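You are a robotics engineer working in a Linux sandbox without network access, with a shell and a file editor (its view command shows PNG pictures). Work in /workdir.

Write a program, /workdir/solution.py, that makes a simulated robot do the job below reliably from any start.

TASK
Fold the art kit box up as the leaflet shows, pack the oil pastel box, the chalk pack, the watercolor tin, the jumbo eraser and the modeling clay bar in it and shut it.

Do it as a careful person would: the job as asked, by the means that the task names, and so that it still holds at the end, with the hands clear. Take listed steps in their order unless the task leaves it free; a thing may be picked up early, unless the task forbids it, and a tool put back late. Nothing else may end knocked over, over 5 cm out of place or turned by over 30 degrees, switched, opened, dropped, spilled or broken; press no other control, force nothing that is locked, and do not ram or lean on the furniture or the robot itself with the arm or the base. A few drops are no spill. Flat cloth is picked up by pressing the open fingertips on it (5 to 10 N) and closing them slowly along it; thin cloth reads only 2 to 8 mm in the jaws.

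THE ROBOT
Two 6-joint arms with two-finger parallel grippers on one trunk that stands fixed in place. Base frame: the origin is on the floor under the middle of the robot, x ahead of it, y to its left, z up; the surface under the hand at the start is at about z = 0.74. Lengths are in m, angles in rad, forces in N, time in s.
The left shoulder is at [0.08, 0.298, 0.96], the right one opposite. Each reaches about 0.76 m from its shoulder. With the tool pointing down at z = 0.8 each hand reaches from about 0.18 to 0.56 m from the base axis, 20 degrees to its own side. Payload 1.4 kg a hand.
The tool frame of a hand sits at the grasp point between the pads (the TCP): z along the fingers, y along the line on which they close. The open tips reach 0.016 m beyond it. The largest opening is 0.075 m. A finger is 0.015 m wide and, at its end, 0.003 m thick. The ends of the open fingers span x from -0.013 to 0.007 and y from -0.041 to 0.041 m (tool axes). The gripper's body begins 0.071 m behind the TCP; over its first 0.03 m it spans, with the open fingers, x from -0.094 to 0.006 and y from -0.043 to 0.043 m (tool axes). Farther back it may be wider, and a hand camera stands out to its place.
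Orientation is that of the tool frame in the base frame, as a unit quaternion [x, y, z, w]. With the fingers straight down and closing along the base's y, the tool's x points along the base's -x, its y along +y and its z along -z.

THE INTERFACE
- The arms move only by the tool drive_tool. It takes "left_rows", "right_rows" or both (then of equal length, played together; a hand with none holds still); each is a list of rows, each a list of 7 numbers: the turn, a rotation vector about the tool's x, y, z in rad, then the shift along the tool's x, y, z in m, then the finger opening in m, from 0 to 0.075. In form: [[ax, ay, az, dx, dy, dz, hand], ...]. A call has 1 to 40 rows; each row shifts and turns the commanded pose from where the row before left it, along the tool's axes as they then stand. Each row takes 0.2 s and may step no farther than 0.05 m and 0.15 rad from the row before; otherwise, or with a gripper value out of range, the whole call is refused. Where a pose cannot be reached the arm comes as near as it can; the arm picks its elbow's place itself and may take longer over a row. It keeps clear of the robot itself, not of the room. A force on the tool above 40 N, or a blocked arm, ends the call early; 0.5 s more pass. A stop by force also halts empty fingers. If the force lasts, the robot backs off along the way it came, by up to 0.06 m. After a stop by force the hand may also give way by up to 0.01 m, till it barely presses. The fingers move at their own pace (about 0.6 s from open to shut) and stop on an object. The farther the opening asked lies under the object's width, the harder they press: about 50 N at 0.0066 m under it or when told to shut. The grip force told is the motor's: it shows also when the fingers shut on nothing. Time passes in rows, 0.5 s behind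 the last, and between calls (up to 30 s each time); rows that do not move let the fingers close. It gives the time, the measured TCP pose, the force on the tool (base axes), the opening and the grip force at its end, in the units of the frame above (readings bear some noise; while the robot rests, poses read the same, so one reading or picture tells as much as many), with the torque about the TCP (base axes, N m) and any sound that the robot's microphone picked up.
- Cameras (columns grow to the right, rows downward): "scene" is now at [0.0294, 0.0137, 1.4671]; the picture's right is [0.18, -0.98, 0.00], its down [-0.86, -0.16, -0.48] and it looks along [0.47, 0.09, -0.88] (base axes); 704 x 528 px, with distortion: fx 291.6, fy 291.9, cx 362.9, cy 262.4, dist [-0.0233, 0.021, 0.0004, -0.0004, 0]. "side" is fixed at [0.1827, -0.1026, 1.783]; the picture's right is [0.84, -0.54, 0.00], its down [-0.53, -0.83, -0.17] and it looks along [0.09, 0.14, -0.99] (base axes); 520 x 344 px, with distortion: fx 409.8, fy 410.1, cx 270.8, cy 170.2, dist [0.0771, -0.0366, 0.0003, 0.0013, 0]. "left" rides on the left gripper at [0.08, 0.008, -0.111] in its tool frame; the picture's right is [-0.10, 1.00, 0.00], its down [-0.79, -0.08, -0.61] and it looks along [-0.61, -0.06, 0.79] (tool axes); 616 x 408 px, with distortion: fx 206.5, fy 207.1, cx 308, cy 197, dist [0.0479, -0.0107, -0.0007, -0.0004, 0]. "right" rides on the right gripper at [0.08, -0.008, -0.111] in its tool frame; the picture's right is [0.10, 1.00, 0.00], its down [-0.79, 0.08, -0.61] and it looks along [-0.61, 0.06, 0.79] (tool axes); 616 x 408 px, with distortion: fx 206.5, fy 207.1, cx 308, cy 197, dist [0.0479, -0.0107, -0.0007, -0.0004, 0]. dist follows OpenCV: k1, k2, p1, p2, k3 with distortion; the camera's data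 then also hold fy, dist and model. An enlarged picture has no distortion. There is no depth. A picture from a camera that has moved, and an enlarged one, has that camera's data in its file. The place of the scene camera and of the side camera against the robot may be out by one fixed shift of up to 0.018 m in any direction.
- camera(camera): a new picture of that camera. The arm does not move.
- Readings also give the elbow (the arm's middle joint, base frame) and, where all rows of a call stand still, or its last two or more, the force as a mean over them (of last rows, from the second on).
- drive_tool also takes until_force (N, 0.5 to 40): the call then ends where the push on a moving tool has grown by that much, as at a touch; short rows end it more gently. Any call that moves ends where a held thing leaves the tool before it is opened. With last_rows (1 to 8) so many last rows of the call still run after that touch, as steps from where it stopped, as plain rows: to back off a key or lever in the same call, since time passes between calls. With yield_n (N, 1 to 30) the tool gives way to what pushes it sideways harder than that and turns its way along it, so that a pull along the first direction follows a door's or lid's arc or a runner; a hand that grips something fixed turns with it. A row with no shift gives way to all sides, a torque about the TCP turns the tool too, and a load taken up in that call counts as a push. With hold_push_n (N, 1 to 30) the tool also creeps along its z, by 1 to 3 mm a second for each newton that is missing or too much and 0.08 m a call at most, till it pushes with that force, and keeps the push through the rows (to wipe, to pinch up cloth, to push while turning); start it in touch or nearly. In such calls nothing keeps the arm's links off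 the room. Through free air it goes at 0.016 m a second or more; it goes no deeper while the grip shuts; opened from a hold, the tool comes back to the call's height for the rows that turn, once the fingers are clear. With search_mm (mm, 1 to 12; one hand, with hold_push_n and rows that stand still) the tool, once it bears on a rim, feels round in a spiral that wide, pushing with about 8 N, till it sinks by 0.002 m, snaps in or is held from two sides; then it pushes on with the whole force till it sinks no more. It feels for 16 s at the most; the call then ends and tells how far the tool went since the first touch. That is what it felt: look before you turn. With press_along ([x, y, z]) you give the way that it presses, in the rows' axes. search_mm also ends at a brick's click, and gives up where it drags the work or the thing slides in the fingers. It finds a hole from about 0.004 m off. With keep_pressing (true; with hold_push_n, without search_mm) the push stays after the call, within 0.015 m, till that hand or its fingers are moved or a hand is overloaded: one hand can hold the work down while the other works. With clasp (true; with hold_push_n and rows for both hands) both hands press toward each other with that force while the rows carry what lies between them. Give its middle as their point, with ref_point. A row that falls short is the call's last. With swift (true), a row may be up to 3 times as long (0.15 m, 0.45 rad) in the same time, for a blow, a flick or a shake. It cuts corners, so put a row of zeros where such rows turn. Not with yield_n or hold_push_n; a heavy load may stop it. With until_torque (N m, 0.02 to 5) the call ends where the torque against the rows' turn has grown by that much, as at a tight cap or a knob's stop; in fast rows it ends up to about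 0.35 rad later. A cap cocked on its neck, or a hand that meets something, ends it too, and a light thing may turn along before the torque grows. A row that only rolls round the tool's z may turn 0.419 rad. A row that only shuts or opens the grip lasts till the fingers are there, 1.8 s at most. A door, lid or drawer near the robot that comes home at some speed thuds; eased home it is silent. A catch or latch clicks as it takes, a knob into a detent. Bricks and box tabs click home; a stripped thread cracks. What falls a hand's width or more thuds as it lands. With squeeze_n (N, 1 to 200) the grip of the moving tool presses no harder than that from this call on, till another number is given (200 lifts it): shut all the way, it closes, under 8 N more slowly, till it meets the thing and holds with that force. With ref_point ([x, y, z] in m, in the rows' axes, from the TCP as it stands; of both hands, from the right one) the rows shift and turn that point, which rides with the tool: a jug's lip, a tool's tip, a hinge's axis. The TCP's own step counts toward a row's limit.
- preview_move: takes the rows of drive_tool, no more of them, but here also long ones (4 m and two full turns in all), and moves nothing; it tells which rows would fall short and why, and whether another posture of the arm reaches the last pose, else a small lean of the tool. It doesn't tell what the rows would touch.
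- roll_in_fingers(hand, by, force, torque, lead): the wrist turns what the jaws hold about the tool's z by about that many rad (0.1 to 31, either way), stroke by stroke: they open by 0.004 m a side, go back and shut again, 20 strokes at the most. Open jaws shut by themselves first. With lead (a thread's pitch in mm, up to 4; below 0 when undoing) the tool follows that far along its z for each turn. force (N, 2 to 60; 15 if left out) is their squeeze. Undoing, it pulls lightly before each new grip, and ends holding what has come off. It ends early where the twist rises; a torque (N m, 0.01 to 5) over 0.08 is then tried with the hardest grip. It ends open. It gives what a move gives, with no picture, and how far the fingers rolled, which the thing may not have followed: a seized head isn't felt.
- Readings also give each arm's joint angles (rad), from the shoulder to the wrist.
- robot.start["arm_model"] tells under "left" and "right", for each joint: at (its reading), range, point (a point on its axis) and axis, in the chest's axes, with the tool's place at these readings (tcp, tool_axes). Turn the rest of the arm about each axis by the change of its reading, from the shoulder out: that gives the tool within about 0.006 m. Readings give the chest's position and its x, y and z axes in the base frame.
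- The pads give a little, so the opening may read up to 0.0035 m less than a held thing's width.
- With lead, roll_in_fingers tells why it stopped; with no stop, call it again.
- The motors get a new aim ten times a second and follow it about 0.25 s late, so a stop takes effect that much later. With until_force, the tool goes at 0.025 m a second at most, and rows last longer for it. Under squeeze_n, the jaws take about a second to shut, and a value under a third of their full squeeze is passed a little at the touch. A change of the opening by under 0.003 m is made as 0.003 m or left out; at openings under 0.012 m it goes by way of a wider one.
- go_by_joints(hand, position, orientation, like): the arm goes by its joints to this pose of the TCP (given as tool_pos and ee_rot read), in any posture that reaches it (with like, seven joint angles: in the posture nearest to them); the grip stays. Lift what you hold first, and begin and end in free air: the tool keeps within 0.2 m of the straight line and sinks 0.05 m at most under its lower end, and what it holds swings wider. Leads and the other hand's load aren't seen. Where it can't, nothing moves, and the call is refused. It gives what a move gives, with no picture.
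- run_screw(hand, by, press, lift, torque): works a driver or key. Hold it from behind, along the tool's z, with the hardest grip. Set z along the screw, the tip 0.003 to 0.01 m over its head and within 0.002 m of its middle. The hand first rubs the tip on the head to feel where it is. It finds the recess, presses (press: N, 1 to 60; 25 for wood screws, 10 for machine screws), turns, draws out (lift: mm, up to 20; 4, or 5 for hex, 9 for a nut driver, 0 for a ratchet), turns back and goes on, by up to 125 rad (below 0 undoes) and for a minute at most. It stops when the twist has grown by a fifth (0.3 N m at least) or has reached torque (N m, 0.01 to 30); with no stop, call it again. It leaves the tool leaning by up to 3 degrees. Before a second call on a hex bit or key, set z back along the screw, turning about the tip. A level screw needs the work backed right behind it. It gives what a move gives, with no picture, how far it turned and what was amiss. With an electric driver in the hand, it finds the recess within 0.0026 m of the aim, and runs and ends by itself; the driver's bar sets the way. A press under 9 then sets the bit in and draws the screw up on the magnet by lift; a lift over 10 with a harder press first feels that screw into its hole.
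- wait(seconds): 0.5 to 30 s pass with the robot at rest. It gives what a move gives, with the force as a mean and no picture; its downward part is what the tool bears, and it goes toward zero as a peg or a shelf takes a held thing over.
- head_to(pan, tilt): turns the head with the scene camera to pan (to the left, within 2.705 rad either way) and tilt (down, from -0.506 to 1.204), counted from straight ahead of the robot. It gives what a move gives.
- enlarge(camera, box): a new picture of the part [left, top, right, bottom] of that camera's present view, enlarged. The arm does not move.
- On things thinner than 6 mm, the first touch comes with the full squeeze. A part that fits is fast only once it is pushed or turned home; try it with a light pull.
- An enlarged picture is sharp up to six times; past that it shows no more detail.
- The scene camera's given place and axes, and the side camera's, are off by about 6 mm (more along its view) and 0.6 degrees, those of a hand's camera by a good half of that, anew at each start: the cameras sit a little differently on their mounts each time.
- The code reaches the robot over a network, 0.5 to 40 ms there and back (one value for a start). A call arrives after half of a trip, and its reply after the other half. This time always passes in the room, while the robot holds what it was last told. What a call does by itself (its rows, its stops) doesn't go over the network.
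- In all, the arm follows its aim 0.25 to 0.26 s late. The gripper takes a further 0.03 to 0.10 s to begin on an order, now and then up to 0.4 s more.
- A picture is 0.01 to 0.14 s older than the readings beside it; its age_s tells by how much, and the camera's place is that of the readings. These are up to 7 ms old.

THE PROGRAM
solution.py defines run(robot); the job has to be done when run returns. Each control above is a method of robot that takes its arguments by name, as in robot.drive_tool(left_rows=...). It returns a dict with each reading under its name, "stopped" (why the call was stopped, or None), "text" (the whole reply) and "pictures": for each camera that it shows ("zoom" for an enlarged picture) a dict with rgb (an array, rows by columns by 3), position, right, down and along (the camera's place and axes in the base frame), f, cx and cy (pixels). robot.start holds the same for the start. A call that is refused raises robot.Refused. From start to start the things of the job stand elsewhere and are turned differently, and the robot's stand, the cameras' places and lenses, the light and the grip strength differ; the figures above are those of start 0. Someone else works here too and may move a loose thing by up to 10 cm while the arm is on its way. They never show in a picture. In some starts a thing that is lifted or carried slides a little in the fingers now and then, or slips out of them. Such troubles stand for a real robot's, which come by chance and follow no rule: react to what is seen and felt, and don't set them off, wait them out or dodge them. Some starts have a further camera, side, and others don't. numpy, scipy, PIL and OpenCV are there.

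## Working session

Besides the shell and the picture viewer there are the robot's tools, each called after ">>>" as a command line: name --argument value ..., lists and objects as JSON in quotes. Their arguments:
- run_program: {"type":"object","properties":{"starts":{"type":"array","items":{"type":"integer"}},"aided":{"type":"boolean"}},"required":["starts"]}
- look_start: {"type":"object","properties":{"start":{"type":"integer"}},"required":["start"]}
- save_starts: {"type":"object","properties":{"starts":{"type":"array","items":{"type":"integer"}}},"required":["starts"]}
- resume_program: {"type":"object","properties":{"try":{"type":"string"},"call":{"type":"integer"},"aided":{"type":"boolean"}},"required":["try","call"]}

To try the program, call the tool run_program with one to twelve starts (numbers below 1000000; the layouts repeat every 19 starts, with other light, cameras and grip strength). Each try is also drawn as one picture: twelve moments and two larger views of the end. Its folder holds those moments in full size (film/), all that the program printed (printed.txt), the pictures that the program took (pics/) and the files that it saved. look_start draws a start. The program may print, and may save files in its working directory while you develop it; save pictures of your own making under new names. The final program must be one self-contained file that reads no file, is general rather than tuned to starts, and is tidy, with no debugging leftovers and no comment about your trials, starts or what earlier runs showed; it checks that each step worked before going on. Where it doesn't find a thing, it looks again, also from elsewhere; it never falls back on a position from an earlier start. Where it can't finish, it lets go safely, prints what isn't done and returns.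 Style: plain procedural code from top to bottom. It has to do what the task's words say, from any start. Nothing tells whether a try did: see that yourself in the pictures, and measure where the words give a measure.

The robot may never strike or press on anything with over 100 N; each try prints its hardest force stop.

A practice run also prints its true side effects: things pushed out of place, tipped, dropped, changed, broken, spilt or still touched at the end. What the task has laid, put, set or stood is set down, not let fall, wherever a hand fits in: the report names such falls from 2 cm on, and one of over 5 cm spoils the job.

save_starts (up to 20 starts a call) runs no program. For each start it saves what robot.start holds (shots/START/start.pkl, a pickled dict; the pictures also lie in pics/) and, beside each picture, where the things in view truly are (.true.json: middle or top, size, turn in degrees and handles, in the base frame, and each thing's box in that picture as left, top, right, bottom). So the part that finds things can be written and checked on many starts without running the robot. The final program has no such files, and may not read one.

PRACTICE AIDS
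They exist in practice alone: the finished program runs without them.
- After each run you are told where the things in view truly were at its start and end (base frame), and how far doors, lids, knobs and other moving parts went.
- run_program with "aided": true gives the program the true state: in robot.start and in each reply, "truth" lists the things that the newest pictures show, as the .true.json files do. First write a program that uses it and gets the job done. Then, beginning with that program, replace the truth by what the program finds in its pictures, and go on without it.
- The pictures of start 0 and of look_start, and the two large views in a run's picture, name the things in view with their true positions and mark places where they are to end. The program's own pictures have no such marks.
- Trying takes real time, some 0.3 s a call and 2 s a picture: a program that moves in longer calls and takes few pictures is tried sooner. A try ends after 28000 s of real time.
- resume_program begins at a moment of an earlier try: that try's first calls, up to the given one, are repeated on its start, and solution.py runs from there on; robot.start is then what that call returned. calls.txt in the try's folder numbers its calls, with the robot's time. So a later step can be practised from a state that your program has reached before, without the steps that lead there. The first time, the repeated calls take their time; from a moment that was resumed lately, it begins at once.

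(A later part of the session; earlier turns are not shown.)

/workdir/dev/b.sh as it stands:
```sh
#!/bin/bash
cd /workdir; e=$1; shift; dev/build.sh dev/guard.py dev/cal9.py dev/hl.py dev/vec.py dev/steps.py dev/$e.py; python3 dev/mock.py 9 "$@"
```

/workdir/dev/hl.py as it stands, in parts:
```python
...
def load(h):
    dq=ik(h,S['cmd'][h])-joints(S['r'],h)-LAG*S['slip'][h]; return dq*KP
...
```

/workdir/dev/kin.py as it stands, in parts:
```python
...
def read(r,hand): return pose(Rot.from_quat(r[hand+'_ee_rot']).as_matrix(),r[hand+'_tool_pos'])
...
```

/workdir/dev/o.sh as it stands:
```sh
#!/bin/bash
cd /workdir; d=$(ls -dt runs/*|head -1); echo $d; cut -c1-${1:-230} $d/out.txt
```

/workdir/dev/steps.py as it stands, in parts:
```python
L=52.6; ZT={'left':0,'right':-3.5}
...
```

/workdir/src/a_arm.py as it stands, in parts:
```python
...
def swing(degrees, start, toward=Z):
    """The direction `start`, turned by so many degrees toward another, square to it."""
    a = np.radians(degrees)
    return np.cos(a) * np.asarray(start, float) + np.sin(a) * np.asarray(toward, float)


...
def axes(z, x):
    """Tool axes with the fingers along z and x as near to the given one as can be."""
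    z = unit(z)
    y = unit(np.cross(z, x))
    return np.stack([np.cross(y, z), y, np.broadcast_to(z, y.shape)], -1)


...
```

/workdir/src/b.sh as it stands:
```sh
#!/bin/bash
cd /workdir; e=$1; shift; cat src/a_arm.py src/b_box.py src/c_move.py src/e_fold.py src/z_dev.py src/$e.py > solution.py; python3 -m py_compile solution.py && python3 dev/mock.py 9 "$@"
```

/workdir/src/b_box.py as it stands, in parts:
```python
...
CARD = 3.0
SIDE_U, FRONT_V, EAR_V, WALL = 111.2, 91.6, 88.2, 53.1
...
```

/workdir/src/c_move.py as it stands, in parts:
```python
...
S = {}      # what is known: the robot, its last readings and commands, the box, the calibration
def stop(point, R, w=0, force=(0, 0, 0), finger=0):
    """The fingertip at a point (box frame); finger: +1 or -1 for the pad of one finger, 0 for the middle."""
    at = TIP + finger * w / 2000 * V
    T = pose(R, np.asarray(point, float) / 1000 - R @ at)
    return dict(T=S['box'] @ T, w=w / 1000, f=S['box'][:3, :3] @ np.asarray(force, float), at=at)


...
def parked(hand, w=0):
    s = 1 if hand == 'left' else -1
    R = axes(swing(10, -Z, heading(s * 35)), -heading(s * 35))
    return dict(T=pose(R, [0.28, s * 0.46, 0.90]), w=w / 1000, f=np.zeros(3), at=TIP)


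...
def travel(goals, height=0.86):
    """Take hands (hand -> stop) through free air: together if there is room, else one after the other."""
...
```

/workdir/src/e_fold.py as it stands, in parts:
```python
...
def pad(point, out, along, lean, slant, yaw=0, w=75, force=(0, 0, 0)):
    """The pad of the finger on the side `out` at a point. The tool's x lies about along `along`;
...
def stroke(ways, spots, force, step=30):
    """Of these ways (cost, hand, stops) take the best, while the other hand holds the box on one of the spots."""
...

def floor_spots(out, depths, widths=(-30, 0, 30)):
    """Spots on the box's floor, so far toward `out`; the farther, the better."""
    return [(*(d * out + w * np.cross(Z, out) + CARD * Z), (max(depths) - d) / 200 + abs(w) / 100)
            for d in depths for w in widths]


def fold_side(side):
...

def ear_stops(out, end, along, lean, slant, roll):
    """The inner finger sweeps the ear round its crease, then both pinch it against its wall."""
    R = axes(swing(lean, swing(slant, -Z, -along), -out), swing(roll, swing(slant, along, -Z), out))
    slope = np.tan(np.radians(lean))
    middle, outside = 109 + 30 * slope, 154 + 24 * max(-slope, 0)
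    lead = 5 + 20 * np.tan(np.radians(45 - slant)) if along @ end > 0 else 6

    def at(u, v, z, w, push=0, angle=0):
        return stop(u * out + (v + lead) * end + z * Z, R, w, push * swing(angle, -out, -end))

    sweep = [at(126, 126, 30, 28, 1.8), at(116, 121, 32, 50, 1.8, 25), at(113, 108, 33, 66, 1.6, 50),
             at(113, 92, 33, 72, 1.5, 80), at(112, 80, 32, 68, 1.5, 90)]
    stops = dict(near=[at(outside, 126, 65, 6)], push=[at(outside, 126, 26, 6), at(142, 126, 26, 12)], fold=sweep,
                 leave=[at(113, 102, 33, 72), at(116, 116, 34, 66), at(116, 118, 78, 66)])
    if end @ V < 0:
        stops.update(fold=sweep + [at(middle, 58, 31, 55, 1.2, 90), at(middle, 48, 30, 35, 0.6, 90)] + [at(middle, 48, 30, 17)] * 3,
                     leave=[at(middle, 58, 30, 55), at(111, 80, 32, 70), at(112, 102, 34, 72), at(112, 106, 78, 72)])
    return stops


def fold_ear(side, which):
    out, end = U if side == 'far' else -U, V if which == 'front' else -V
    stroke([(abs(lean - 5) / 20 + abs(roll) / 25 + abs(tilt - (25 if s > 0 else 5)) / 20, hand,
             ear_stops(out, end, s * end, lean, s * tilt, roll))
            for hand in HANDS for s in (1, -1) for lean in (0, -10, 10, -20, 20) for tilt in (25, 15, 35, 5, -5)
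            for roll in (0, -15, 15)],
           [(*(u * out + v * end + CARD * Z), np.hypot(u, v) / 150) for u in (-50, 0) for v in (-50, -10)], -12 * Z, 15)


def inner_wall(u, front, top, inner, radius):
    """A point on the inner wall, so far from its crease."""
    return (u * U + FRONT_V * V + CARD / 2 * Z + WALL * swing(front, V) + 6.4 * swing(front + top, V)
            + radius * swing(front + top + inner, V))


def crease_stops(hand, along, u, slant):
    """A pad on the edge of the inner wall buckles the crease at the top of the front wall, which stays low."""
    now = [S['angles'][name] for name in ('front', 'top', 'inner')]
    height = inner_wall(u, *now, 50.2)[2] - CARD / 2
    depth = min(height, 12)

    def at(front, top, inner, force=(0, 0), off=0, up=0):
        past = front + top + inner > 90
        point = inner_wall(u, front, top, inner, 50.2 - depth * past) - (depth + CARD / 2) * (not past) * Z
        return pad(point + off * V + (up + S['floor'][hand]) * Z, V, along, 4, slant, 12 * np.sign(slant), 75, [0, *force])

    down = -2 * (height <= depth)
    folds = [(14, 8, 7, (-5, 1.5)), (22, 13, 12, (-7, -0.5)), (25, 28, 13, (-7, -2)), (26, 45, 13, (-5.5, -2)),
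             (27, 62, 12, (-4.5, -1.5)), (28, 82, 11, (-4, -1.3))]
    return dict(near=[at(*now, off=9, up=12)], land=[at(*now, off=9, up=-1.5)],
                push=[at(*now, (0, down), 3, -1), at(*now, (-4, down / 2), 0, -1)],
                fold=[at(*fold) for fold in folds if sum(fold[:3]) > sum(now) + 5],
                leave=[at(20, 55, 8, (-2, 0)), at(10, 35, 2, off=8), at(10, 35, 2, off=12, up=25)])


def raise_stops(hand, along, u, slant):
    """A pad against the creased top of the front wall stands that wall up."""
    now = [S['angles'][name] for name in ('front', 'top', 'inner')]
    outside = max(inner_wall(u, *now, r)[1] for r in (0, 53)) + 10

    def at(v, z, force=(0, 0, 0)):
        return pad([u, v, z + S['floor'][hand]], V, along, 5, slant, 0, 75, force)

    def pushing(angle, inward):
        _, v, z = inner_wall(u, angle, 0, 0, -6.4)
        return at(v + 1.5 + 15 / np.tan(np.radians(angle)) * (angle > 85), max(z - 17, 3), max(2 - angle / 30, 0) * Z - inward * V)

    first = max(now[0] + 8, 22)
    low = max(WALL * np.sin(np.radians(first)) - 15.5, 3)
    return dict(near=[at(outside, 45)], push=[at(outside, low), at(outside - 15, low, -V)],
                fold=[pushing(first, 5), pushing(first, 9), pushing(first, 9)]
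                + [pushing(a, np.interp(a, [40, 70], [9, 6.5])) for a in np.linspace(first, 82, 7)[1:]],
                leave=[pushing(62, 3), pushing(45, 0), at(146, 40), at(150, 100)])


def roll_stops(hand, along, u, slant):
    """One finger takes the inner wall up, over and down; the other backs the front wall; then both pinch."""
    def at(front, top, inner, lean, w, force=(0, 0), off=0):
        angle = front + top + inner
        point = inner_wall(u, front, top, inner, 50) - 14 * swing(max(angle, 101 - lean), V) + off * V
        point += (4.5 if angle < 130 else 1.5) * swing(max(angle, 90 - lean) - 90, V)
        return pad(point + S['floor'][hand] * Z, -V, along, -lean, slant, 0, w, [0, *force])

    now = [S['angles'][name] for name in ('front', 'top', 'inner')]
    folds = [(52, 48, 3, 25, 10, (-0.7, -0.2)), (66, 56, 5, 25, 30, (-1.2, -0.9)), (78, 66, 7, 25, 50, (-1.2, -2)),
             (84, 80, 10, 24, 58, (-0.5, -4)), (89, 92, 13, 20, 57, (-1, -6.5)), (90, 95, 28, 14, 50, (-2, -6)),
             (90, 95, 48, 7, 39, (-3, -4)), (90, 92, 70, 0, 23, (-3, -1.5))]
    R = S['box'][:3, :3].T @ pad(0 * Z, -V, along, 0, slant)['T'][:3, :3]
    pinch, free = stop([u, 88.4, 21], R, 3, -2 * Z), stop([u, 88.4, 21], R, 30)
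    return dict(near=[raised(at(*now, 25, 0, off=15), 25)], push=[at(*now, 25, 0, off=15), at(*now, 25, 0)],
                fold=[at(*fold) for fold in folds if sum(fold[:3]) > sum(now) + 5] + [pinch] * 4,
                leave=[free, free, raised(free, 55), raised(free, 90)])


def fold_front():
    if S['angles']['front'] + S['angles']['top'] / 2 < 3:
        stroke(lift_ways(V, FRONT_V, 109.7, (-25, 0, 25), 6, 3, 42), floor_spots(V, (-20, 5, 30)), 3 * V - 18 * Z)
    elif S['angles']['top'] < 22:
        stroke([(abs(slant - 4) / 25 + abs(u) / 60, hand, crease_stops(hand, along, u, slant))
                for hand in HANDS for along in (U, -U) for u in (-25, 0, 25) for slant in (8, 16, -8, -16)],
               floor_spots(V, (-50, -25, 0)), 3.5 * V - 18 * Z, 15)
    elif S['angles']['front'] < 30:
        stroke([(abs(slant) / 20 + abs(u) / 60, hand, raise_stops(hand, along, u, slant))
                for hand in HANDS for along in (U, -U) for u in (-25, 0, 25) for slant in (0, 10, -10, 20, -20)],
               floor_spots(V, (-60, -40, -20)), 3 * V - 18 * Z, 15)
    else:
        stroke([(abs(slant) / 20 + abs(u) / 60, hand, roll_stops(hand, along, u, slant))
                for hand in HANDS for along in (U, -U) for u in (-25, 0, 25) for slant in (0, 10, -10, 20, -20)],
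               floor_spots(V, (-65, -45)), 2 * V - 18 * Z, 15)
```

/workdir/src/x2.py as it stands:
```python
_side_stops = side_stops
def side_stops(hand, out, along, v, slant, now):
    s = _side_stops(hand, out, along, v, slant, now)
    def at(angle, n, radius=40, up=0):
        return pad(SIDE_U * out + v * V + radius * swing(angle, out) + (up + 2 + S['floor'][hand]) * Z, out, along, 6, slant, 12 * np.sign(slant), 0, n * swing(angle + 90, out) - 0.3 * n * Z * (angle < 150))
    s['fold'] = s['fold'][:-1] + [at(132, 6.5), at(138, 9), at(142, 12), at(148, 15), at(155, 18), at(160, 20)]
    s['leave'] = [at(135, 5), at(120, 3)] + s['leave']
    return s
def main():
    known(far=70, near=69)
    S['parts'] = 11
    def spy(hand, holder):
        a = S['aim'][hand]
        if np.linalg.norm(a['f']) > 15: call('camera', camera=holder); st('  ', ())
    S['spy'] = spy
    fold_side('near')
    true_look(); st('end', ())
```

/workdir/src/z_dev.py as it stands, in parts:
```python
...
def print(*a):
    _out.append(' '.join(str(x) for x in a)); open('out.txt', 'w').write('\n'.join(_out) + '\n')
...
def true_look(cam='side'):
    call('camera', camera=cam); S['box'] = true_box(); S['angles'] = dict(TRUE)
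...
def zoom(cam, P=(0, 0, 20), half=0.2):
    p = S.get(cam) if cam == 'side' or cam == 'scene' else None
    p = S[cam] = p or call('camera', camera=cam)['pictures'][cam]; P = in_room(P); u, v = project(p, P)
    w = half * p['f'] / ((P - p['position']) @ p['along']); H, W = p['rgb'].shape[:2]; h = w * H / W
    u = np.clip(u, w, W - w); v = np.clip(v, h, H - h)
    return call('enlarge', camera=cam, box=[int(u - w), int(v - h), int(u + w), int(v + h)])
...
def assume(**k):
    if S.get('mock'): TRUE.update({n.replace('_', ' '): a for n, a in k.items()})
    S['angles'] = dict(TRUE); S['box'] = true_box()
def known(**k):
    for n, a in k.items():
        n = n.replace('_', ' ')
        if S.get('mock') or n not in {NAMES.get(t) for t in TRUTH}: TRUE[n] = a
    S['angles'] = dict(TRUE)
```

```bash
cd /workdir && dev/o.sh 200
```

```text
runs/055_start9
plan 0.99 left [-102 28 47] [[0.21, 0.97, -0.14], [0.07, -0.16, -0.98]] [20.  0.  3.] [[-0.78, -0.62, -0.06], [-0.2, 0.35, -0.91]] 0.025
7 push |l [-115 34 31] e[15 -1 1] F[3 -0 0] w75 |r [20 0 3] e[0 0 3] F[-3 0 -14] w0 |box [-0 -0 1] -8 0 far=70 near=87 far_front=-1 near_front=-1 far_back=-1 near_back=-1
8 fold |l [-114 34 31] e[9 -1 -2] F[2 0 1] w75 |r [20 1 3] e[0 1 3] F[-3 0 -14] w0 |box [-0 -0 1] -8 0 
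9 fold |l [-105 34 30] e[8 -1 -4] F[4 0 1] w61 |r [20 1 3] e[0 1 3] F[-3 0 -14] w0 |box [-0 -0 1] -8 0 near=107
10 fold |l [-100 34 30] e[5 -1 -4] F[4 0 -0] w50 |r [20 1 3] e[0 1 3] F[-3 0 -14] w0 |box [-0 -0 1] -8 0 near=116
11 fold |l [-95 34 28] e[3 -1 -4] F[4 0 -1] w37 |r [20 1 3] e[0 1 3] F[-3 0 -14] w0 |box [-0 -0 1] -8 0 near=127
12 fold |l [-105 29 46] e[-21 -6 14] F[9 1 -12] w5 |r [20 0 3] e[0 0 3] F[-3 0 -14] w0 |box [-0 -0 1] -9 0 near=97
13 fold |l [-106 29 46] e[-24 -6 17] F[11 1 -17] w4 |r [20 0 2] e[0 0 3] F[-3 0 -14] w0 |box [-0 -0 1] -9 0 
14 fold |l [-105 29 46] e[-25 -6 19] F[13 0 -22] w4 |r [21 0 2] e[1 0 3] F[-3 0 -14] w0 |box [-0 -0 1] -9 0 
15    
16 fold |l [-105 29 46] e[-27 -6 23] F[14 0 -28] w4 |r [21 0 2] e[1 0 3] F[-3 0 -14] w0 |box [-0 -0 1] -9 0 near=98
17    
18 fold |l [-104 29 46] e[-29 -6 27] F[14 -0 -29] w4 |r [21 0 2] e[1 0 3] F[-3 0 -14] w0 |box [-0 -0 1] -9 0 
19    
20 fold |l [-105 30 43] e[-31 -5 27] F[13 -0 -32] w4 |r [21 0 2] e[1 0 3] F[-3 0 -14] w0 |box [-0 -0 1] -9 0 
21    
21 fold |l [-105 30 43] e[-31 -5 27] F[13 -0 -32] w4 |r [21 0 2] e[1 0 3] F[-3 0 -14] w0 |box [-0 -0 1] -9 0 
22    
24 off |l [-151 35 33] e[-2 -0 -2] F[-0 0 1] w46 |r [16 -0 6] e[-4 -0 -3] F[1 -0 1] w0 |box [-0 -0 1] -9 0 near=70
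25 end 
box 0.395 -0.122 -9 far=70 near=70 far_front=-1 near_front=-1 far_back=-1 near_back=-1
```

```bash
cd /workdir && sed -i 's/12 \* np.sign(slant), 0, n \*/12 * np.sign(slant), 36, n */' src/x2.py && sed -i 's/radius=40/radius=37/' src/x2.py && bash src/b.sh x2 runs/044_start9 20
```

```text
plan 1.23 left [-102 28 47] [[0.21, 0.97, -0.14], [0.07, -0.16, -0.98]] [ 20. -30.   3.] [[-0.15, 0.99, 0.06], [-0.41, 0.0, -0.91]] 0.025
call 16 {'ARMS': np.float64(0.003)}
call 18 {'ARMS': np.float64(0.002)}
call 20 {'ARMS': np.float64(-0.001)}
mock ok 25 calls 25 s
```

>>> resume_program --try "runs/044_start9" --call 80 --aided true

```text
start 9: the program ran to its end; ended at 167 s after 41 calls; force stops 0; side effects: none; picture: runs/056_start9/film.png
truly, at the start (base frame, m): art kit box middle [0.394, -0.123, 0.741], turned 172.0 degrees; oil pastel box middle [0.494, 0.243, 0.754], turned -76.0 degrees; art kit box inside top [0.394, -0.125, 0.743], turned 172.0 degrees; chalk pack middle [0.416, 0.239, 0.755], turned -80.0 degrees; watercolor tin middle [0.347, 0.213, 0.753], turned -76.0 degrees; jumbo eraser middle [0.281, 0.212, 0.754], turned -80.0 degrees; modeling clay bar middle [0.227, 0.188, 0.755], turned -76.0 degrees; art kit box right side middle [0.257, -0.105, 0.741], turned to 0.0 degrees (shut 90.0, open 0.0); art kit box right front ear middle [0.273, 0.012, 0.741], turned to -0.0 degrees (shut 90.0, open 0.0); art kit box front wall middle [0.41, -0.006, 0.741], turned to -0.0 degrees (shut 90.0, open 0.0); art kit box wall top middle [0.414, 0.024, 0.741], turned to -0.0 degrees (shut 90.0, open 0.0); supplies mat middle [0.366, 0.223, 0.742], turned -78.0 degrees; art kit box right back ear middle [0.242, -0.221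, 0.741], turned to 0.0 degrees (shut 90.0, open 0.0); art kit box inner wall middle [0.418, 0.053, 0.741], turned to -0.0 degrees (shut 90.0, open 0.0); art kit box back wall middle [0.378, -0.24, 0.741], turned to -0.0 degrees (shut 90.0, open 0.0); art kit box left front ear middle [0.546, -0.025, 0.741], turned to -0.0 degrees (shut 90.0, open 0.0)
truly, at the end (base frame, m): art kit box middle [0.395, -0.122, 0.741], turned 171.0 degrees; oil pastel box middle [0.494, 0.243, 0.754], turned -76.0 degrees; art kit box inside top [0.394, -0.123, 0.743], turned 171.0 degrees; chalk pack middle [0.416, 0.239, 0.755], turned -80.0 degrees; watercolor tin middle [0.347, 0.213, 0.753], turned -76.0 degrees; jumbo eraser middle [0.281, 0.212, 0.754], turned -80.0 degrees; modeling clay bar middle [0.227, 0.188, 0.755], turned -76.0 degrees; art kit box right side middle [0.283, -0.105, 0.768], turned to 87.3 degrees (shut 90.0, open 0.0); art kit box right front ear middle [0.284, 0.009, 0.767], turned to -33.4 degrees (shut 90.0, open 0.0); art kit box back wall middle [0.377, -0.239, 0.742], turned to 0.0 degrees (shut 90.0, open 0.0); art kit box left side middle [0.514, -0.139, 0.767], turned to 70.5 degrees (shut 90.0, open 0.0); art kit box left back ear middle [0.497, -0.256, 0.766], turned to -1.3 degrees (shut 90.0, open 0.0); art kit box right back ear middle [0.25, -0.214, 0.767], turned to -33.3 degrees (shut 90.0, open 0.0); art kit box front wall middle [0.412, -0.005, 0.742], turned to 0.0 degrees (shut 90.0, open 0.0); art kit box wall top middle [0.416, 0.025, 0.742], turned to -0.0 degrees (shut 90.0, open 0.0); art kit box left front ear middle [0.532, -0.023, 0.766], turned to -1.3 degrees (shut 90.0, open 0.0)
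truly, parts that move: art kit box right side turns from 90 (shut) to 0 (open) degrees: 0 at the start, 0 to 154.9 on the way, 87.3 at the end; art kit box right front ear turns from 90 (shut) to 0 (open) degrees: -0 at the start, -54.8 to -0 on the way, -33.4 at the end; art kit box front wall turns from 90 (shut) to 0 (open) degrees: -0 at the start, -0 to -0 on the way, 0 at the end; art kit box wall top turns from 90 (shut) to 0 (open) degrees: -0 at the start, -0 to -0 on the way, -0 at the end; art kit box right back ear turns from 90 (shut) to 0 (open) degrees: 0 at the start, -54.8 to 0 on the way, -33.3 at the end; art kit box inner wall turns from 90 (shut) to 0 (open) degrees: -0 at the start, -0 to -0 on the way, -0 at the end; art kit box back wall turns from 90 (shut) to 0 (open) degrees: -0 at the start, -0 to 0.1 on the way, 0 at the end; art kit box left front ear turns from 90 (shut) to 0 (open) degrees: -0 at the start, -1.3 to -0 on the way, -1.3 at the end
```

```bash
cd /workdir && dev/o.sh 200
```

```text
runs/056_start9
plan 1.23 left [-102 28 47] [[0.21, 0.97, -0.14], [0.07, -0.16, -0.98]] [ 20. -30.   3.] [[-0.15, 0.99, 0.06], [-0.41, 0.0, -0.91]] 0.025
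7 push |l [-114 35 31] e[16 -0 1] F[3 -0 1] w75 |r [20 -30 2] e[0 0 3] F[-3 0 -14] w0 |box [-0 -0 1] -8 0 far=70 near=88 far_front=-1 near_front=-1 far_back=-1 near_back=-1
8 fold |l [-113 34 32] e[10 -1 -2] F[2 0 0] w75 |r [20 -30 2] e[0 0 3] F[-3 0 -14] w0 |box [-0 -0 1] -8 0 
9 fold |l [-104 35 31] e[8 -0 -4] F[4 0 1] w61 |r [20 -30 2] e[0 0 3] F[-3 0 -14] w0 |box [-0 -0 1] -8 0 near=108
10 fold |l [-98 34 31] e[6 -1 -3] F[4 0 -1] w50 |r [20 -30 2] e[0 0 3] F[-3 0 -14] w0 |box [-0 -0 1] -8 0 near=118
11 fold |l [-94 34 30] e[4 -1 -2] F[4 0 -2] w37 |r [20 -30 2] e[0 0 3] F[-3 0 -14] w0 |box [-0 -0 1] -8 0 near=127
12 fold |l [-89 34 27] e[-3 -1 -3] F[5 0 -5] w37 |r [20 -30 2] e[0 0 3] F[-3 0 -14] w0 |box [-0 -0 1] -8 0 near=136 near_front=-3 near_back=-3
13 fold |l [-87 33 26] e[-4 -2 -1] F[7 0 -9] w37 |r [20 -30 2] e[0 0 2] F[-3 0 -14] w0 |box [-0 -0 1] -8 0 near=139 near_front=-8 near_back=-8
14 fold |l [-86 33 24] e[-4 -2 -1] F[8 0 -13] w37 |r [20 -30 2] e[0 0 2] F[-3 0 -13] w0 |box [-0 -0 1] -9 0 near=143 near_front=-17 near_back=-17
15    
16 fold |l [-85 33 23] e[-5 -2 1] F[9 0 -18] w37 |r [20 -30 2] e[0 0 2] F[-3 0 -13] w0 |box [-0 -0 1] -9 0 near=146 near_front=-26 near_back=-26
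17    
18 fold |l [-84 33 22] e[-7 -2 4] F[9 0 -18] w37 |r [20 -30 2] e[0 0 2] F[-3 0 -13] w0 |box [-0 -0 1] -9 0 near=149 near_front=-34 near_back=-34
19    
20 fold |l [-82 32 19] e[-6 -3 4] F[8 0 -21] w37 |r [20 -30 2] e[0 0 2] F[-3 0 -13] w0 |box [-0 -0 1] -9 0 near=154 near_front=-53 near_back=-53
21    
21 fold |l [-82 32 19] e[-6 -3 4] F[8 0 -21] w37 |r [20 -30 2] e[0 0 2] F[-3 0 -13] w0 |box [-0 -0 1] -9 0 
22    near_back=-54
24 off |l [-151 35 33] e[-3 0 -1] F[0 0 0] w44 |r [16 -30 6] e[-4 -0 -3] F[1 -0 1] w0 |box [-0 -0 1] -9 0 near=87 near_front=-33 near_back=-33
25 end 
box 0.395 -0.122 -9 far=70 near=87 far_front=-1 near_front=-33 far_back=-1 near_back=-33
```

```bash
cd /workdir && python3 - <<'EOT'
s=open('src/e_fold.py').read()
a=s.index("def side_stops"); b=s.index("def floor_spots")
s=s[:a]+'''def side_stops(hand, out, along, v, slant, now):
    """A pad catches the edge of a side wall, which stands at `now` degrees, and presses it nearly flat on the floor."""
    edge = 52.6
    height = edge * np.sin(np.radians(now))
    depth = min(height, 12)

    def at(angle, force=(0, 0, 0), off=0, up=0, w=75):
        radius = edge - (depth + 2) * (angle > 90)
        point = (SIDE_U + off) * out + v * V + radius * swing(angle, out) - depth * (angle <= 90) * Z
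        return pad(point + (up + S['floor'][hand]) * Z, out, along, 6, slant, 12 * np.sign(slant), w, force)

    def pushing(angle, radial, tangential):
        force = tangential * swing(angle + 90, out) - radial * swing(angle, out)
        return at(angle, force, up=2 * (angle > 90), w=np.interp(angle, [75, 120], [75, 34]))

    down = 2 * Z * (height <= depth)
    return dict(near=[at(now, off=9, up=12)], land=[at(now, off=9, up=-1.5)],
                push=[at(now, -down, off=3, up=-1), at(now, -down / 2 - 5 * out, up=-1)],
                fold=[pushing(a, np.clip(5 / np.tan(np.radians(a)), 1.5, 8), min(1 + (a - now) / 4, 5.3))
                      for a in np.r_[now + 8:124:12]]
                + [pushing(133, 2, 6.5), pushing(141, 3, 11), pushing(149, 3, 15)] + [pushing(156, 3, 17)] * 8,
                leave=[pushing(135, 1, 5), pushing(110, 0, 2), at(80, w=40), at(80, off=12, up=5, w=40)])


'''+s[b:]
a=s.index("    sweep = [at(126"); b=s.index("def fold_ear")
s=s[:a]+'''    return dict(near=[at(outside, 120, 65, 6)], push=[at(outside, 120, 26, 6), at(142, 122, 26, 12)],
                fold=[at(126, 126, 30, 28, 1.8), at(116, 121, 32, 50, 1.8, 25), at(113, 108, 33, 66, 1.6, 50),
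                      at(113, 92, 33, 72, 1.5, 80), at(112, 75, 32, 68, 1.5, 90), at(middle, 58, 31, 55, 1.2, 90),
                      at(middle, 48, 30, 35, 0.6, 90)] + [at(middle, 48, 30, 17)] * 3,
                leave=[at(middle, 58, 30, 55), at(111, 80, 32, 70), at(112, 102, 34, 72), at(112, 106, 78, 72)])


'''+s[b:]
s=s.replace("154 + 24 * max(-slope, 0)","158 + 24 * max(-slope, 0)")
a=s.index("def crease_stops"); b=s.index("def roll_stops")
s=s[:a]+'''def raise_stops(hand, along, u, slant):
    """A pad on the edge of the inner wall stands the front wall up and starts the crease at its top."""
    now = [S['angles'][name] for name in ('front', 'top', 'inner')]
    height = inner_wall(u, *now, 50.2)[2] - CARD / 2
    depth = min(height, 13)

    def at(front, top, inner, force=(0, 0), off=0, up=0, w=75):
        past = front + top + inner > 90
        point = inner_wall(u, front, top, inner, 50.2 - depth * past) - (depth + CARD / 2) * (not past) * Z
        return pad(point + off * V + (up + S['floor'][hand]) * Z, V, along, 4, slant, 12 * np.sign(slant), w, [0, *force])

    down = -2 * (height <= depth)
    folds = [(14, 8, 7, (-5, 1.5)), (24, 10, 9, (-5, 1)), (36, 10, 9, (-3.5, 0.7)), (50, 10, 9, (-3, 0.3)),
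             (64, 10, 9, (-2.7, 0)), (78, 10, 9, (-2.7, -0.5)), (90, 12, 10, (-3, -1)), (91, 26, 12, (-4, -3))]
    return dict(near=[at(*now, off=9, up=12)], land=[at(*now, off=9, up=-1.5)],
                push=[at(*now, (0, down), 3, -1), at(*now, (-3, down / 2), 0, -1)],
                fold=[at(*fold, w=np.interp(fold[0], [40, 80], [75, 30])) for fold in folds if sum(fold[:3]) > sum(now) + 5],
                leave=[at(80, 15, 5, (-1.5, 0), w=30), at(60, 10, 2, (-1, 0), w=40), at(40, 10, 0, off=8, w=40),
                       at(40, 10, 0, off=12, up=25, w=40)])


'''+s[b:]
a=s.index("    folds = [(52, 48"); b=s.index("    R = S['box'][:3, :3].T @ pad(0 * Z")
s=s[:a]+'''    folds = [(55, 12, 4, 25, 0, (-1, 0.3)), (70, 14, 6, 25, 10, (-1.8, 0)), (85, 18, 9, 25, 20, (-2.5, -0.8)),
             (91, 32, 11, 25, 35, (-3.5, -3)), (91, 52, 12, 25, 50, (-2.2, -4.5)), (91, 72, 12, 24, 58, (-0.8, -5.5)),
             (91, 90, 14, 20, 57, (0.5, -6.5)), (91, 95, 28, 14, 50, (1, -6)),
             (90, 95, 48, 7, 39, (1, -4)), (90, 92, 70, 0, 23, (1, -1.5))]
'''+s[b:]
a=s.index("    elif S['angles']['top'] < 22"); b=s.index("    else:\n        stroke([(abs(slant) / 20 + abs(u) / 60, hand, roll_stops")
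s=s[:a]+'''    elif S['angles']['front'] < 30:
        stroke([(abs(slant - 4) / 25 + abs(u) / 60, hand, raise_stops(hand, along, u, slant))
                for hand in HANDS for along in (U, -U) for u in (-25, 0, 25) for slant in (8, 16, -8, -16)],
               floor_spots(V, (-60, -40, -20)), 2.5 * V - 18 * Z, 20)
'''+s[b:]
open('src/e_fold.py','w').write(s)
open('src/x2.py','w').write('''def main():
    known(far=70, near=87, near_front=-33, near_back=-33)
    S['parts'] = 2
    fold_side('far'); assume(far=87, far_front=-33, far_back=-33)
    S['parts'] = 1
    fold_ear('near', 'front'); assume(near_front=85)
    fold_ear('far', 'front'); assume(far_front=85)
    fold_ear('near', 'back'); assume(near_back=85)
    fold_ear('far', 'back'); assume(far_back=85)
    fold_front(); assume(front=7)
    S['parts'] = 4
    fold_front(); assume(front=42, top=8, inner=1)
    travel({h: parked(h) for h in HANDS}); true_look(); zoom('side'); zoom('scene')
''')
EOT
tail -3 runs/056_start9/calls.txt; bash src/b.sh x2 runs/056_start9 25
```

```text
119 165.6 s preview_move
120 167.3 s drive_tool
121 167.3 s camera
plan 0.87 right [102 -7 50] [[-0.21, 0.97, -0.14], [-0.07, -0.16, -0.98]] [-70.   0.   3.] [[0.17, 0.99, 0.02], [0.14, 0.0, -0.99]] 0.025
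plan 0.58 left [-158 132 65] [[0.0, 0.91, -0.42], [0.0, -0.42, -0.91]] [  0. -10.   3.] [[-0.5, -0.87, 0.0], [-0.12, 0.07, -0.99]] 0.03
plan 1.71 left [167 132 65] [[0.0, 0.91, -0.42], [0.34, -0.4, -0.85]] [  0. -10.   3.] [[-0.94, 0.32, 0.09], [0.0, 0.28, -0.96]] 0.023
plan 1.94 right [-162 -132 65] [[-0.0, -0.91, -0.42], [-0.17, 0.42, -0.89]] [ 0. 10.  3.] [[-0.93, 0.3, -0.21], [0.14, -0.24, -0.96]] 0.024
plan 0.92 right [158 -126 65] [[0.0, 1.0, 0.09], [-0.0, 0.09, -1.0]] [ 0. 10.  3.] [[0.18, 0.95, -0.27], [-0.0, -0.28, -0.96]] 0.022
plan 0.59 left [7 174 16] [[-0.97, -0.21, -0.14], [0.16, -0.07, -0.98]] [ 0. 30.  3.] [[-0.94, 0.33, 0.11], [-0.07, 0.12, -0.99]] 0.022
plan 0.62 left [7 173 15] [[-0.97, -0.21, -0.14], [0.15, -0.04, -0.99]] [  0. -20.   3.] [[-0.94, 0.32, 0.09], [0.0, 0.28, -0.96]] 0.025
call 28 {'right BODY': np.float64(-0.003)}
call 30 {'right BODY': np.float64(-0.009)}
mock ok 64 calls 144 s
```

>>> resume_program --try "runs/056_start9" --call 121 --aided true

```text
start 9: the program ran to its end; ended at 317 s after 120 calls; force stops 0; side effects: none; picture: runs/057_start9/film.png
truly, at the start (base frame, m): art kit box middle [0.394, -0.123, 0.741], turned 172.0 degrees; oil pastel box middle [0.494, 0.243, 0.754], turned -76.0 degrees; art kit box inside top [0.394, -0.125, 0.743], turned 172.0 degrees; chalk pack middle [0.416, 0.239, 0.755], turned -80.0 degrees; watercolor tin middle [0.347, 0.213, 0.753], turned -76.0 degrees; jumbo eraser middle [0.281, 0.212, 0.754], turned -80.0 degrees; modeling clay bar middle [0.227, 0.188, 0.755], turned -76.0 degrees; art kit box right side middle [0.257, -0.105, 0.741], turned to 0.0 degrees (shut 90.0, open 0.0); art kit box right front ear middle [0.273, 0.012, 0.741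], turned to -0.0 degrees (shut 90.0, open 0.0); art kit box front wall middle [0.41, -0.006, 0.741], turned to -0.0 degrees (shut 90.0, open 0.0); art kit box wall top middle [0.414, 0.024, 0.741], turned to -0.0 degrees (shut 90.0, open 0.0); supplies mat middle [0.366, 0.223, 0.742], turned -78.0 degrees; art kit box right back ear middle [0.242, -0.221, 0.741], turned to 0.0 degrees (shut 90.0, open 0.0); art kit box inner wall middle [0.418, 0.053, 0.741], turned to -0.0 degrees (shut 90.0, open 0.0); art kit box back wall middle [0.378, -0.24, 0.741], turned to -0.0 degrees (shut 90.0, open 0.0); art kit box left front ear middle [0.546, -0.025, 0.741], turned to -0.0 degrees (shut 90.0, open 0.0)
truly, at the end (base frame, m): art kit box middle [0.393, -0.122, 0.741], turned 172.0 degrees; oil pastel box middle [0.494, 0.243, 0.754], turned -76.0 degrees; art kit box inside top [0.392, -0.124, 0.743], turned 172.0 degrees; chalk pack middle [0.416, 0.239, 0.755], turned -80.0 degrees; watercolor tin middle [0.347, 0.213, 0.753], turned -76.0 degrees; jumbo eraser middle [0.281, 0.212, 0.754], turned -80.0 degrees; modeling clay bar middle [0.227, 0.188, 0.755], turned -76.0 degrees; art kit box lid flap middle [0.343, -0.458, 0.741], turned to 0.0 degrees (shut 90.0, open 0.0); art kit box right lid wing middle [0.232, -0.336, 0.742], turned to 0.0 degrees (shut 90.0, open 0.0); art kit box lid middle [0.359, -0.351, 0.742], turned to -0.0 degrees (shut 90.0, open 0.0); art kit box left lid wing middle [0.485, -0.373, 0.742], turned to 0.0 degrees (shut 90.0, open 0.0); art kit box back wall middle [0.375, -0.239, 0.742], turned to 0.0 degrees (shut 90.0, open 0.0); art kit box right back ear middle [0.296, -0.198, 0.771], turned to 87.5 degrees (shut 90.0, open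 0.0); supplies mat middle [0.366, 0.223, 0.742], turned -78.0 degrees; art kit box left back ear middle [0.472, -0.226, 0.777], turned to 83.4 degrees (shut 90.0, open 0.0); art kit box right side middle [0.28, -0.105, 0.768], turned to 84.9 degrees (shut 90.0, open 0.0)
truly, parts that move: art kit box right side turns from 90 (shut) to 0 (open) degrees: 0 at the start, 0 to 154.9 on the way, 84.9 at the end; art kit box right front ear turns from 90 (shut) to 0 (open) degrees: -0 at the start, -54.8 to 155.5 on the way, 80.7 at the end; art kit box front wall turns from 90 (shut) to 0 (open) degrees: -0 at the start, -0 to 2.5 on the way, 0.5 at the end; art kit box wall top turns from 90 (shut) to 0 (open) degrees: -0 at the start, -0 to 15.9 on the way, 1.6 at the end; art kit box right back ear turns from 90 (shut) to 0 (open) degrees: 0 at the start, -54.8 to 167.9 on the way, 87.5 at the end; art kit box inner wall turns from 90 (shut) to 0 (open) degrees: -0 at the start, -0 to 59.4 on the way, 27.1 at the end; art kit box back wall turns from 90 (shut) to 0 (open) degrees: -0 at the start, -0 to 0.1 on the way, 0 at the end; art kit box left front ear turns from 90 (shut) to 0 (open) degrees: -0 at the start, -38.4 to 3.5 on the way, 3 at the end
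```

```bash
cd /workdir && dev/o.sh 200
```

```text
runs/057_start9
plan 0.87 right [101 -7 50] [[-0.21, 0.97, -0.14], [-0.07, -0.16, -0.98]] [-70.   0.   3.] [[0.17, 0.99, 0.02], [0.14, 0.0, -0.99]] 0.025
9 push |l [-72 2 6] e[-2 2 3] F[4 -0 -15] w0 |r [110 -1 28] e[-19 -1 -5] F[-3 0 1] w74 |box [-1 1 1] -9 0 far=98 near=86 far_front=-1 near_front=-33 far_back=-1 near_back=-33
10 fold |l [-72 2 6] e[-2 2 3] F[4 -0 -15] w0 |r [80 -4 22] e[4 -4 8] F[-5 1 -19] w34 |box [-1 1 1] -9 0 far=146 far_front=-23 far_back=-23
11 fold |l [-72 2 6] e[-2 2 3] F[4 -0 -15] w0 |r [78 -4 20] e[2 -4 6] F[-5 0 -18] w34 |box [-1 1 1] -9 0 far=150 far_front=-38 far_back=-38
13 off |l [-70 3 12] e[-0 3 -1] F[0 -0 -0] w0 |r [131 -2 40] e[-1 -2 -1] F[-0 0 1] w40 |box [-1 1 1] -9 0 far=85 far_front=-18 far_back=-18
plan 0.58 left [-158 132 65] [[0.0, 0.91, -0.42], [0.0, -0.42, -0.91]] [  0. -10.   3.] [[-0.5, -0.87, 0.0], [-0.12, 0.07, -0.99]] 0.03
18 push |l [-146 140 22] e[-4 6 -4] F[0 -0 1] w12 |r [-2 -9 2] e[-2 1 2] F[-0 0 -13] w0 |box [-0 0 1] -9 0 near_front=-19
19 fold |l [-108 64 33] e[1 3 3] F[0 -1 -2] w17 |r [-2 -9 2] e[-2 1 2] F[-0 0 -12] w0 |box [-0 0 1] -9 0 near=87 near_front=156
21 off |l [-111 120 76] e[1 2 -2] F[-0 -0 0] w72 |r [-3 -10 6] e[-3 -0 -4] F[0 -0 2] w0 |box [-0 0 1] -9 0 near=83 near_front=81
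plan 1.71 left [167 132 65] [[0.0, 0.91, -0.42], [0.34, -0.4, -0.85]] [  0. -10.   3.] [[-0.94, 0.32, 0.09], [0.0, 0.28, -0.96]] 0.022
24 push |l [144 139 25] e[2 5 -1] F[-1 -0 1] w12 |r [1 -12 3] e[1 -2 4] F[-1 1 -14] w0 |box [-0 0 1] -9 0 far=81 far_front=-7
25 fold |l [117 71 46] e[19 11 16] F[-0 -3 -3] w17 |r [0 -14 3] e[0 -4 4] F[-1 1 -15] w0 |box [-1 -2 1] -9 0 far=105 far_front=2
27 off |l [109 119 70] e[-3 1 -8] F[-0 1 2] w72 |r [-2 -13 9] e[-2 -3 -1] F[-0 0 -1] w0 |box [-1 -1 1] -8 0 far=85
plan 1.94 right [-167 -132 65] [[-0.0, -0.91, -0.42], [-0.34, 0.4, -0.85]] [ 0. 10.  3.] [[-0.79, 0.56, -0.25], [-0.0, -0.41, -0.91]] 0.026
30 push |l [0 8 5] e[0 -2 2] F[0 0 -12] w0 |r [-158 -142 28] e[-16 -8 2] F[1 1 -1] w12 |box [0 0 1] -8 0 near=82 near_back=-19
31 fold |l [0 8 5] e[0 -2 2] F[0 0 -12] w0 |r [-113 -70 32] e[-15 -9 2] F[1 1 -2] w17 |box [0 0 1] -8 0 near=92 near_back=168
33 off |l [-5 11 7] e[-5 1 -6] F[0 0 1] w0 |r [-112 -120 78] e[0 -2 0] F[-0 0 -1] w70 |box [0 0 1] -8 0 near=85 near_back=88
plan 0.92 right [158 -126 65] [[-0.0, 1.0, 0.09], [0.0, 0.09, -1.0]] [ 0. 10.  3.] [[0.18, 0.95, -0.27], [-0.0, -0.28, -0.96]] 0.023
37 push |l [-1 7 6] e[-1 -3 3] F[0 0 -12] w0 |r [142 -131 24] e[-0 -3 -2] F[-0 0 1] w12 |box [0 0 1] -8 0 far_back=-12
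38 fold |l [-1 7 6] e[-1 -3 3] F[0 0 -12] w0 |r [110 -58 30] e[1 -4 0] F[0 1 -1] w17 |box [0 0 1] -8 0 far=83 far_back=160
40 off |l [-4 11 7] e[-4 1 -6] F[-1 0 3] w0 |r [111 -114 77] e[-1 -2 -1] F[0 0 -0] w70 |box [0 0 1] -8 0 far_back=83
plan 0.58 left [7 174 16] [[-0.97, -0.21, -0.14], [0.16, -0.07, -0.98]] [ 0. 30.  3.] [[-0.94, 0.33, 0.11], [-0.07, 0.12, -0.99]] 0.022
45 push |l [-2 201 -0] e[-2 -0 1] F[0 -6 -2] w75 |r [-0 30 3] e[-0 0 3] F[-0 3 -18] w0 |box [0 0 1] -8 0 
46 fold |l [4 131 72] e[4 -42 -2] F[-0 -1 0] w75 |r [-0 30 3] e[-0 0 3] F[-0 3 -18] w0 |box [0 0 1] -8 0 far=74 inner=11
48 off |l [-2 202 36] e[-2 -2 -3] F[0 0 0] w75 |r [-5 28 7] e[-5 -2 -2] F[0 -0 1] w0 |box [0 0 1] -8 0 
plan 0.58 left [7 174 16] [[-0.97, -0.21, -0.14], [0.16, -0.07, -0.98]] [ 0. 30.  3.] [[-0.94, 0.33, 0.11], [-0.07, 0.12, -0.99]] 0.022
52 push |l [-2 199 -0] e[-2 -2 1] F[0 -5 -2] w75 |r [-2 31 3] e[-2 1 3] F[-0 3 -18] w0 |box [0 0 1] -8 0 
53 fold |l [-2 189 26] e[-2 -10 4] F[1 -6 -2] w75 |r [-2 31 3] e[-2 1 3] F[-0 3 -18] w0 |box [0 0 1] -8 0 front=2 top=11 inner=27
54 fold |l [-2 177 38] e[-2 -15 -7] F[-0 -5 3] w75 |r [-2 31 3] e[-2 1 3] F[-0 3 -18] w0 |box [0 0 1] -8 0 far=72 top=16 inner=41
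55 fold |l [-1 163 52] e[-1 -17 -13] F[-1 -4 4] w75 |r [-2 31 3] e[-2 1 3] F[-0 3 -18] w0 |box [0 0 1] -8 0 far=70 far_front=4 inner=59
56 fold |l [-1 136 64] e[-1 -37 -9] F[-0 -1 3] w75 |r [-2 31 3] e[-2 1 3] F[-0 3 -18] w0 |box [0 0 1] -8 0 front=0 top=2 inner=27
58 off |l [-2 202 35] e[-2 -3 -4] F[0 1 1] w75 |r [-3 29 8] e[-3 -1 -2] F[0 0 -1] w0 |box [0 0 1] -8 0 
box 0.393 -0.122 -8 far=70 near=85 far_front=3 near_front=81 far_back=83 near_back=88 top=2 inner=27
```

```bash
cd /workdir && cat > dev/at.py <<'EOT'
"""call number in calls.txt for a log index"""
import sys, pickle
d=sys.argv[1]; L=pickle.load(open(d+'/log.pkl','rb')); C=[l.split() for l in open(d+'/calls.txt') if l[0].isdigit() or l.strip()[0].isdigit()]
C=[c for c in C if c[-1]!='preview_move']; off=len(C)-len(L)
for i in sys.argv[2:]: print('log',i,L[int(i)]['name'],L[int(i)]['r'].get('time'),'-> call',C[int(i)+off])
EOT
python3 dev/at.py runs/057_start9 13 21
python3 - <<'EOT'
s=open('/workdir/src/e_fold.py').read()
a=s.index("def ear_stops"); b=s.index("def inner_wall")
s=s[:a]+'''def ear_stops(out, end, along, lean, slant, roll):
    """The outer finger sweeps the ear in, the inner one takes over, and both pinch it against its wall."""
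    R = axes(swing(lean, swing(slant, -Z, -along), -out), swing(roll, swing(slant, along, -Z), out))
    middle = 109 + 30 * np.tan(np.radians(lean))
    lead = 5 + 20 * np.tan(np.radians(45 - slant)) if along @ end > 0 else 6

    def at(u, v, z, w, push=0, angle=0):
        return stop(u * out + (v + lead) * end + z * Z, R, w, push * swing(angle, -out, -end))

    return dict(near=[at(126, 126, 65, 70)], push=[at(126, 126, 20, 70), at(100, 128, 18, 60)],
                fold=[at(84, 130, 18, 56, 1), at(68, 126, 18, 46, 1.2, 25), at(56, 112, 20, 38, 1.2, 55),
                      at(50, 94, 24, 36, 1.2, 85), at(72, 92, 28, 0, 1.2, 90), at(113, 92, 33, 72, 1.5, 80),
                      at(112, 75, 32, 68, 1.5, 90), at(middle, 58, 31, 55, 1.2, 90),
                      at(middle, 48, 30, 35, 0.6, 90)] + [at(middle, 48, 30, 17)] * 3,
                leave=[at(middle, 58, 30, 55), at(111, 80, 32, 70), at(112, 102, 34, 72), at(112, 106, 78, 72)])


def fold_ear(side, which):
    out, end = U if side == 'far' else -U, V if which == 'front' else -V
    stroke([(max(5 - lean, 0) / 10 + max(lean - 5, 0) / 20 + abs(roll) / 25 + abs(tilt - (30 if s > 0 else 10)) / 20, hand,
             ear_stops(out, end, s * end, lean, s * tilt, roll))
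            for hand in HANDS for s in (1, -1) for lean in (0, -8, 8, -16, 16) for tilt in (25, 15, 35, 5, -5)
            for roll in (0, -15, 15)],
           [(*(u * out + v * end + CARD * Z), np.hypot(u, v) / 150) for u in (-50, 0) for v in (-50, -10)], -12 * Z, 15)


'''+s[b:]
open('/workdir/src/e_fold.py','w').write(s)
open('/workdir/src/x2.py','w').write('''def main():
    known(far=85, near=86, near_front=-33, near_back=-33, far_front=-18, far_back=-18)
    S['parts'] = 4
    fold_ear('far', 'front'); assume(far_front=85)
    S['parts'] = 2
    fold_ear('near', 'front'); assume(near_front=85)
    fold_ear('near', 'back'); assume(near_back=85)
    fold_ear('far', 'back'); assume(far_back=85)
    if min(S['angles'][n] for n in ('far front', 'near front')) < 60: return
    S['parts'] = 1
    fold_front(); assume(front=7)
    S['parts'] = 4
    fold_front(); assume(front=42, top=8, inner=1)
    travel({h: parked(h) for h in HANDS}); true_look(); zoom('side'); zoom('scene')
''')
EOT
bash src/b.sh x2 runs/057_start9 13
```

```text
log 13 drive_tool 196.0 -> call ['144', '196.0', 's', 'drive_tool']
log 21 drive_tool 222.0 -> call ['160', '222.0', 's', 'drive_tool']
plan 1.97 left [126 135 65] [[0.0, 0.82, -0.57], [0.14, -0.57, -0.81]] [  0. -10.   3.] [[-0.03, -0.81, -0.58], [-0.32, 0.56, -0.77]] 0.025
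plan 0.73 left [-126 138 65] [[-0.0, 0.91, -0.42], [0.14, -0.42, -0.9]] [  0. -10.   3.] [[-0.5, -0.87, 0.0], [-0.12, 0.07, -0.99]] 0.028
plan 1.5 right [-126 -138 65] [[-0.0, -0.91, -0.42], [-0.0, 0.42, -0.91]] [ 0. 10.  3.] [[-0.93, 0.3, -0.21], [0.14, -0.24, -0.96]] 0.035
plan 1.08 right [126 -132 65] [[0.0, 1.0, 0.09], [-0.14, 0.09, -0.99]] [ 0. 10.  3.] [[0.51, 0.86, -0.07], [0.07, -0.12, -0.99]] 0.023
plan 0.59 left [7 174 16] [[-0.97, -0.21, -0.14], [0.16, -0.07, -0.98]] [ 0. 30.  3.] [[-0.94, 0.33, 0.11], [-0.07, 0.12, -0.99]] 0.022
plan 0.62 left [7 173 15] [[-0.97, -0.21, -0.14], [0.15, -0.04, -0.99]] [  0. -20.   3.] [[-0.94, 0.32, 0.09], [0.0, 0.28, -0.96]] 0.025
mock ok 62 calls 131 s
```

```bash
cd /workdir && python3 - <<'EOT'
s=open('/workdir/src/e_fold.py').read()
s=s.replace("""                      at(50, 94, 24, 36, 1.2, 85), at(72, 92, 28, 0, 1.2, 90), at(113, 92, 33, 72, 1.5, 80),
                      at(112, 75, 32, 68, 1.5, 90), at(middle, 58, 31, 55, 1.2, 90),
""","""                      at(50, 82, 24, 36, 1.2, 90), at(72, 80, 28, 0, 1.2, 90), at(74, 100, 30, 0, 1, 80),
                      at(111, 100, 32, 72, 1, 80), at(112, 75, 32, 68, 1.5, 90), at(middle, 58, 31, 55, 1.2, 90),
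""")
open('/workdir/src/e_fold.py','w').write(s)
EOT
bash src/b.sh x2 runs/057_start9 13 | tail -1
```

```text
mock ok 62 calls 133 s
```

>>> resume_program --try "runs/057_start9" --call 144 --aided true

```text
start 9: the program ran to its end; ended at 294 s after 73 calls; force stops 0; side effects: none; picture: runs/058_start9/film.png
truly, at the start (base frame, m): art kit box middle [0.394, -0.123, 0.741], turned 172.0 degrees; oil pastel box middle [0.494, 0.243, 0.754], turned -76.0 degrees; art kit box inside top [0.394, -0.125, 0.743], turned 172.0 degrees; chalk pack middle [0.416, 0.239, 0.755], turned -80.0 degrees; watercolor tin middle [0.347, 0.213, 0.753], turned -76.0 degrees; jumbo eraser middle [0.281, 0.212, 0.754], turned -80.0 degrees; modeling clay bar middle [0.227, 0.188, 0.755], turned -76.0 degrees; art kit box right side middle [0.257, -0.105, 0.741], turned to 0.0 degrees (shut 90.0, open 0.0); art kit box right front ear middle [0.273, 0.012, 0.741], turned to -0.0 degrees (shut 90.0, open 0.0); art kit box front wall middle [0.41, -0.006, 0.741], turned to -0.0 degrees (shut 90.0, open 0.0); art kit box wall top middle [0.414, 0.024, 0.741], turned to -0.0 degrees (shut 90.0, open 0.0); supplies mat middle [0.366, 0.223, 0.742], turned -78.0 degrees; art kit box right back ear middle [0.242, -0.221, 0.741], turned to 0.0 degrees (shut 90.0, open 0.0); art kit box inner wall middle [0.418, 0.053, 0.741], turned to -0.0 degrees (shut 90.0, open 0.0); art kit box back wall middle [0.378, -0.24, 0.741], turned to -0.0 degrees (shut 90.0, open 0.0); art kit box left front ear middle [0.546, -0.025, 0.741], turned to -0.0 degrees (shut 90.0, open 0.0)
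truly, at the end (base frame, m): art kit box middle [0.394, -0.121, 0.741], turned 172.0 degrees; oil pastel box middle [0.494, 0.243, 0.754], turned -76.0 degrees; art kit box inside top [0.394, -0.123, 0.743], turned 172.0 degrees; chalk pack middle [0.416, 0.239, 0.755], turned -80.0 degrees; watercolor tin middle [0.347, 0.213, 0.753], turned -76.0 degrees; modeling clay bar middle [0.227, 0.188, 0.755], turned -76.0 degrees; art kit box left back ear middle [0.473, -0.242, 0.772], turned to 47.5 degrees (shut 90.0, open 0.0); art kit box front wall middle [0.412, -0.004, 0.742], turned to 0.0 degrees (shut 90.0, open 0.0); art kit box right side middle [0.282, -0.104, 0.768], turned to 86.0 degrees (shut 90.0, open 0.0); art kit box left side middle [0.51, -0.138, 0.768], turned to 79.0 degrees (shut 90.0, open 0.0); art kit box right front ear middle [0.319, 0.0, 0.769], turned to 45.2 degrees (shut 90.0, open 0.0); art kit box wall top middle [0.416, 0.026, 0.742], turned to -0.0 degrees (shut 90.0, open 0.0); art kit box back wall middle [0.377, -0.238, 0.742], turned to 0.0 degrees (shut 90.0, open 0.0); art kit box left front ear middle [0.506, -0.027, 0.771], turned to 44.8 degrees (shut 90.0, open 0.0); art kit box right back ear middle [0.287, -0.215, 0.769], turned to 46.0 degrees (shut 90.0, open 0.0); art kit box left lid wing middle [0.486, -0.372, 0.742], turned to 0.0 degrees (shut 90.0, open 0.0)
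truly, parts that move: art kit box right side turns from 90 (shut) to 0 (open) degrees: 0 at the start, 0 to 87.3 on the way, 86 at the end; art kit box right front ear turns from 90 (shut) to 0 (open) degrees: -0 at the start, -33.4 to 48.9 on the way, 45.2 at the end; art kit box front wall turns from 90 (shut) to 0 (open) degrees: -0 at the start, -0 to -0 on the way, 0 at the end; art kit box wall top turns from 90 (shut) to 0 (open) degrees: -0 at the start, -0 to -0 on the way, -0 at the end; art kit box right back ear turns from 90 (shut) to 0 (open) degrees: 0 at the start, -33.3 to 48.9 on the way, 46 at the end; art kit box inner wall turns from 90 (shut) to 0 (open) degrees: -0 at the start, -0 to -0 on the way, -0 at the end; art kit box back wall turns from 90 (shut) to 0 (open) degrees: -0 at the start, -0 to 0.1 on the way, 0 at the end; art kit box left front ear turns from 90 (shut) to 0 (open) degrees: -0 at the start, -38.4 to 96 on the way, 44.8 at the end
```

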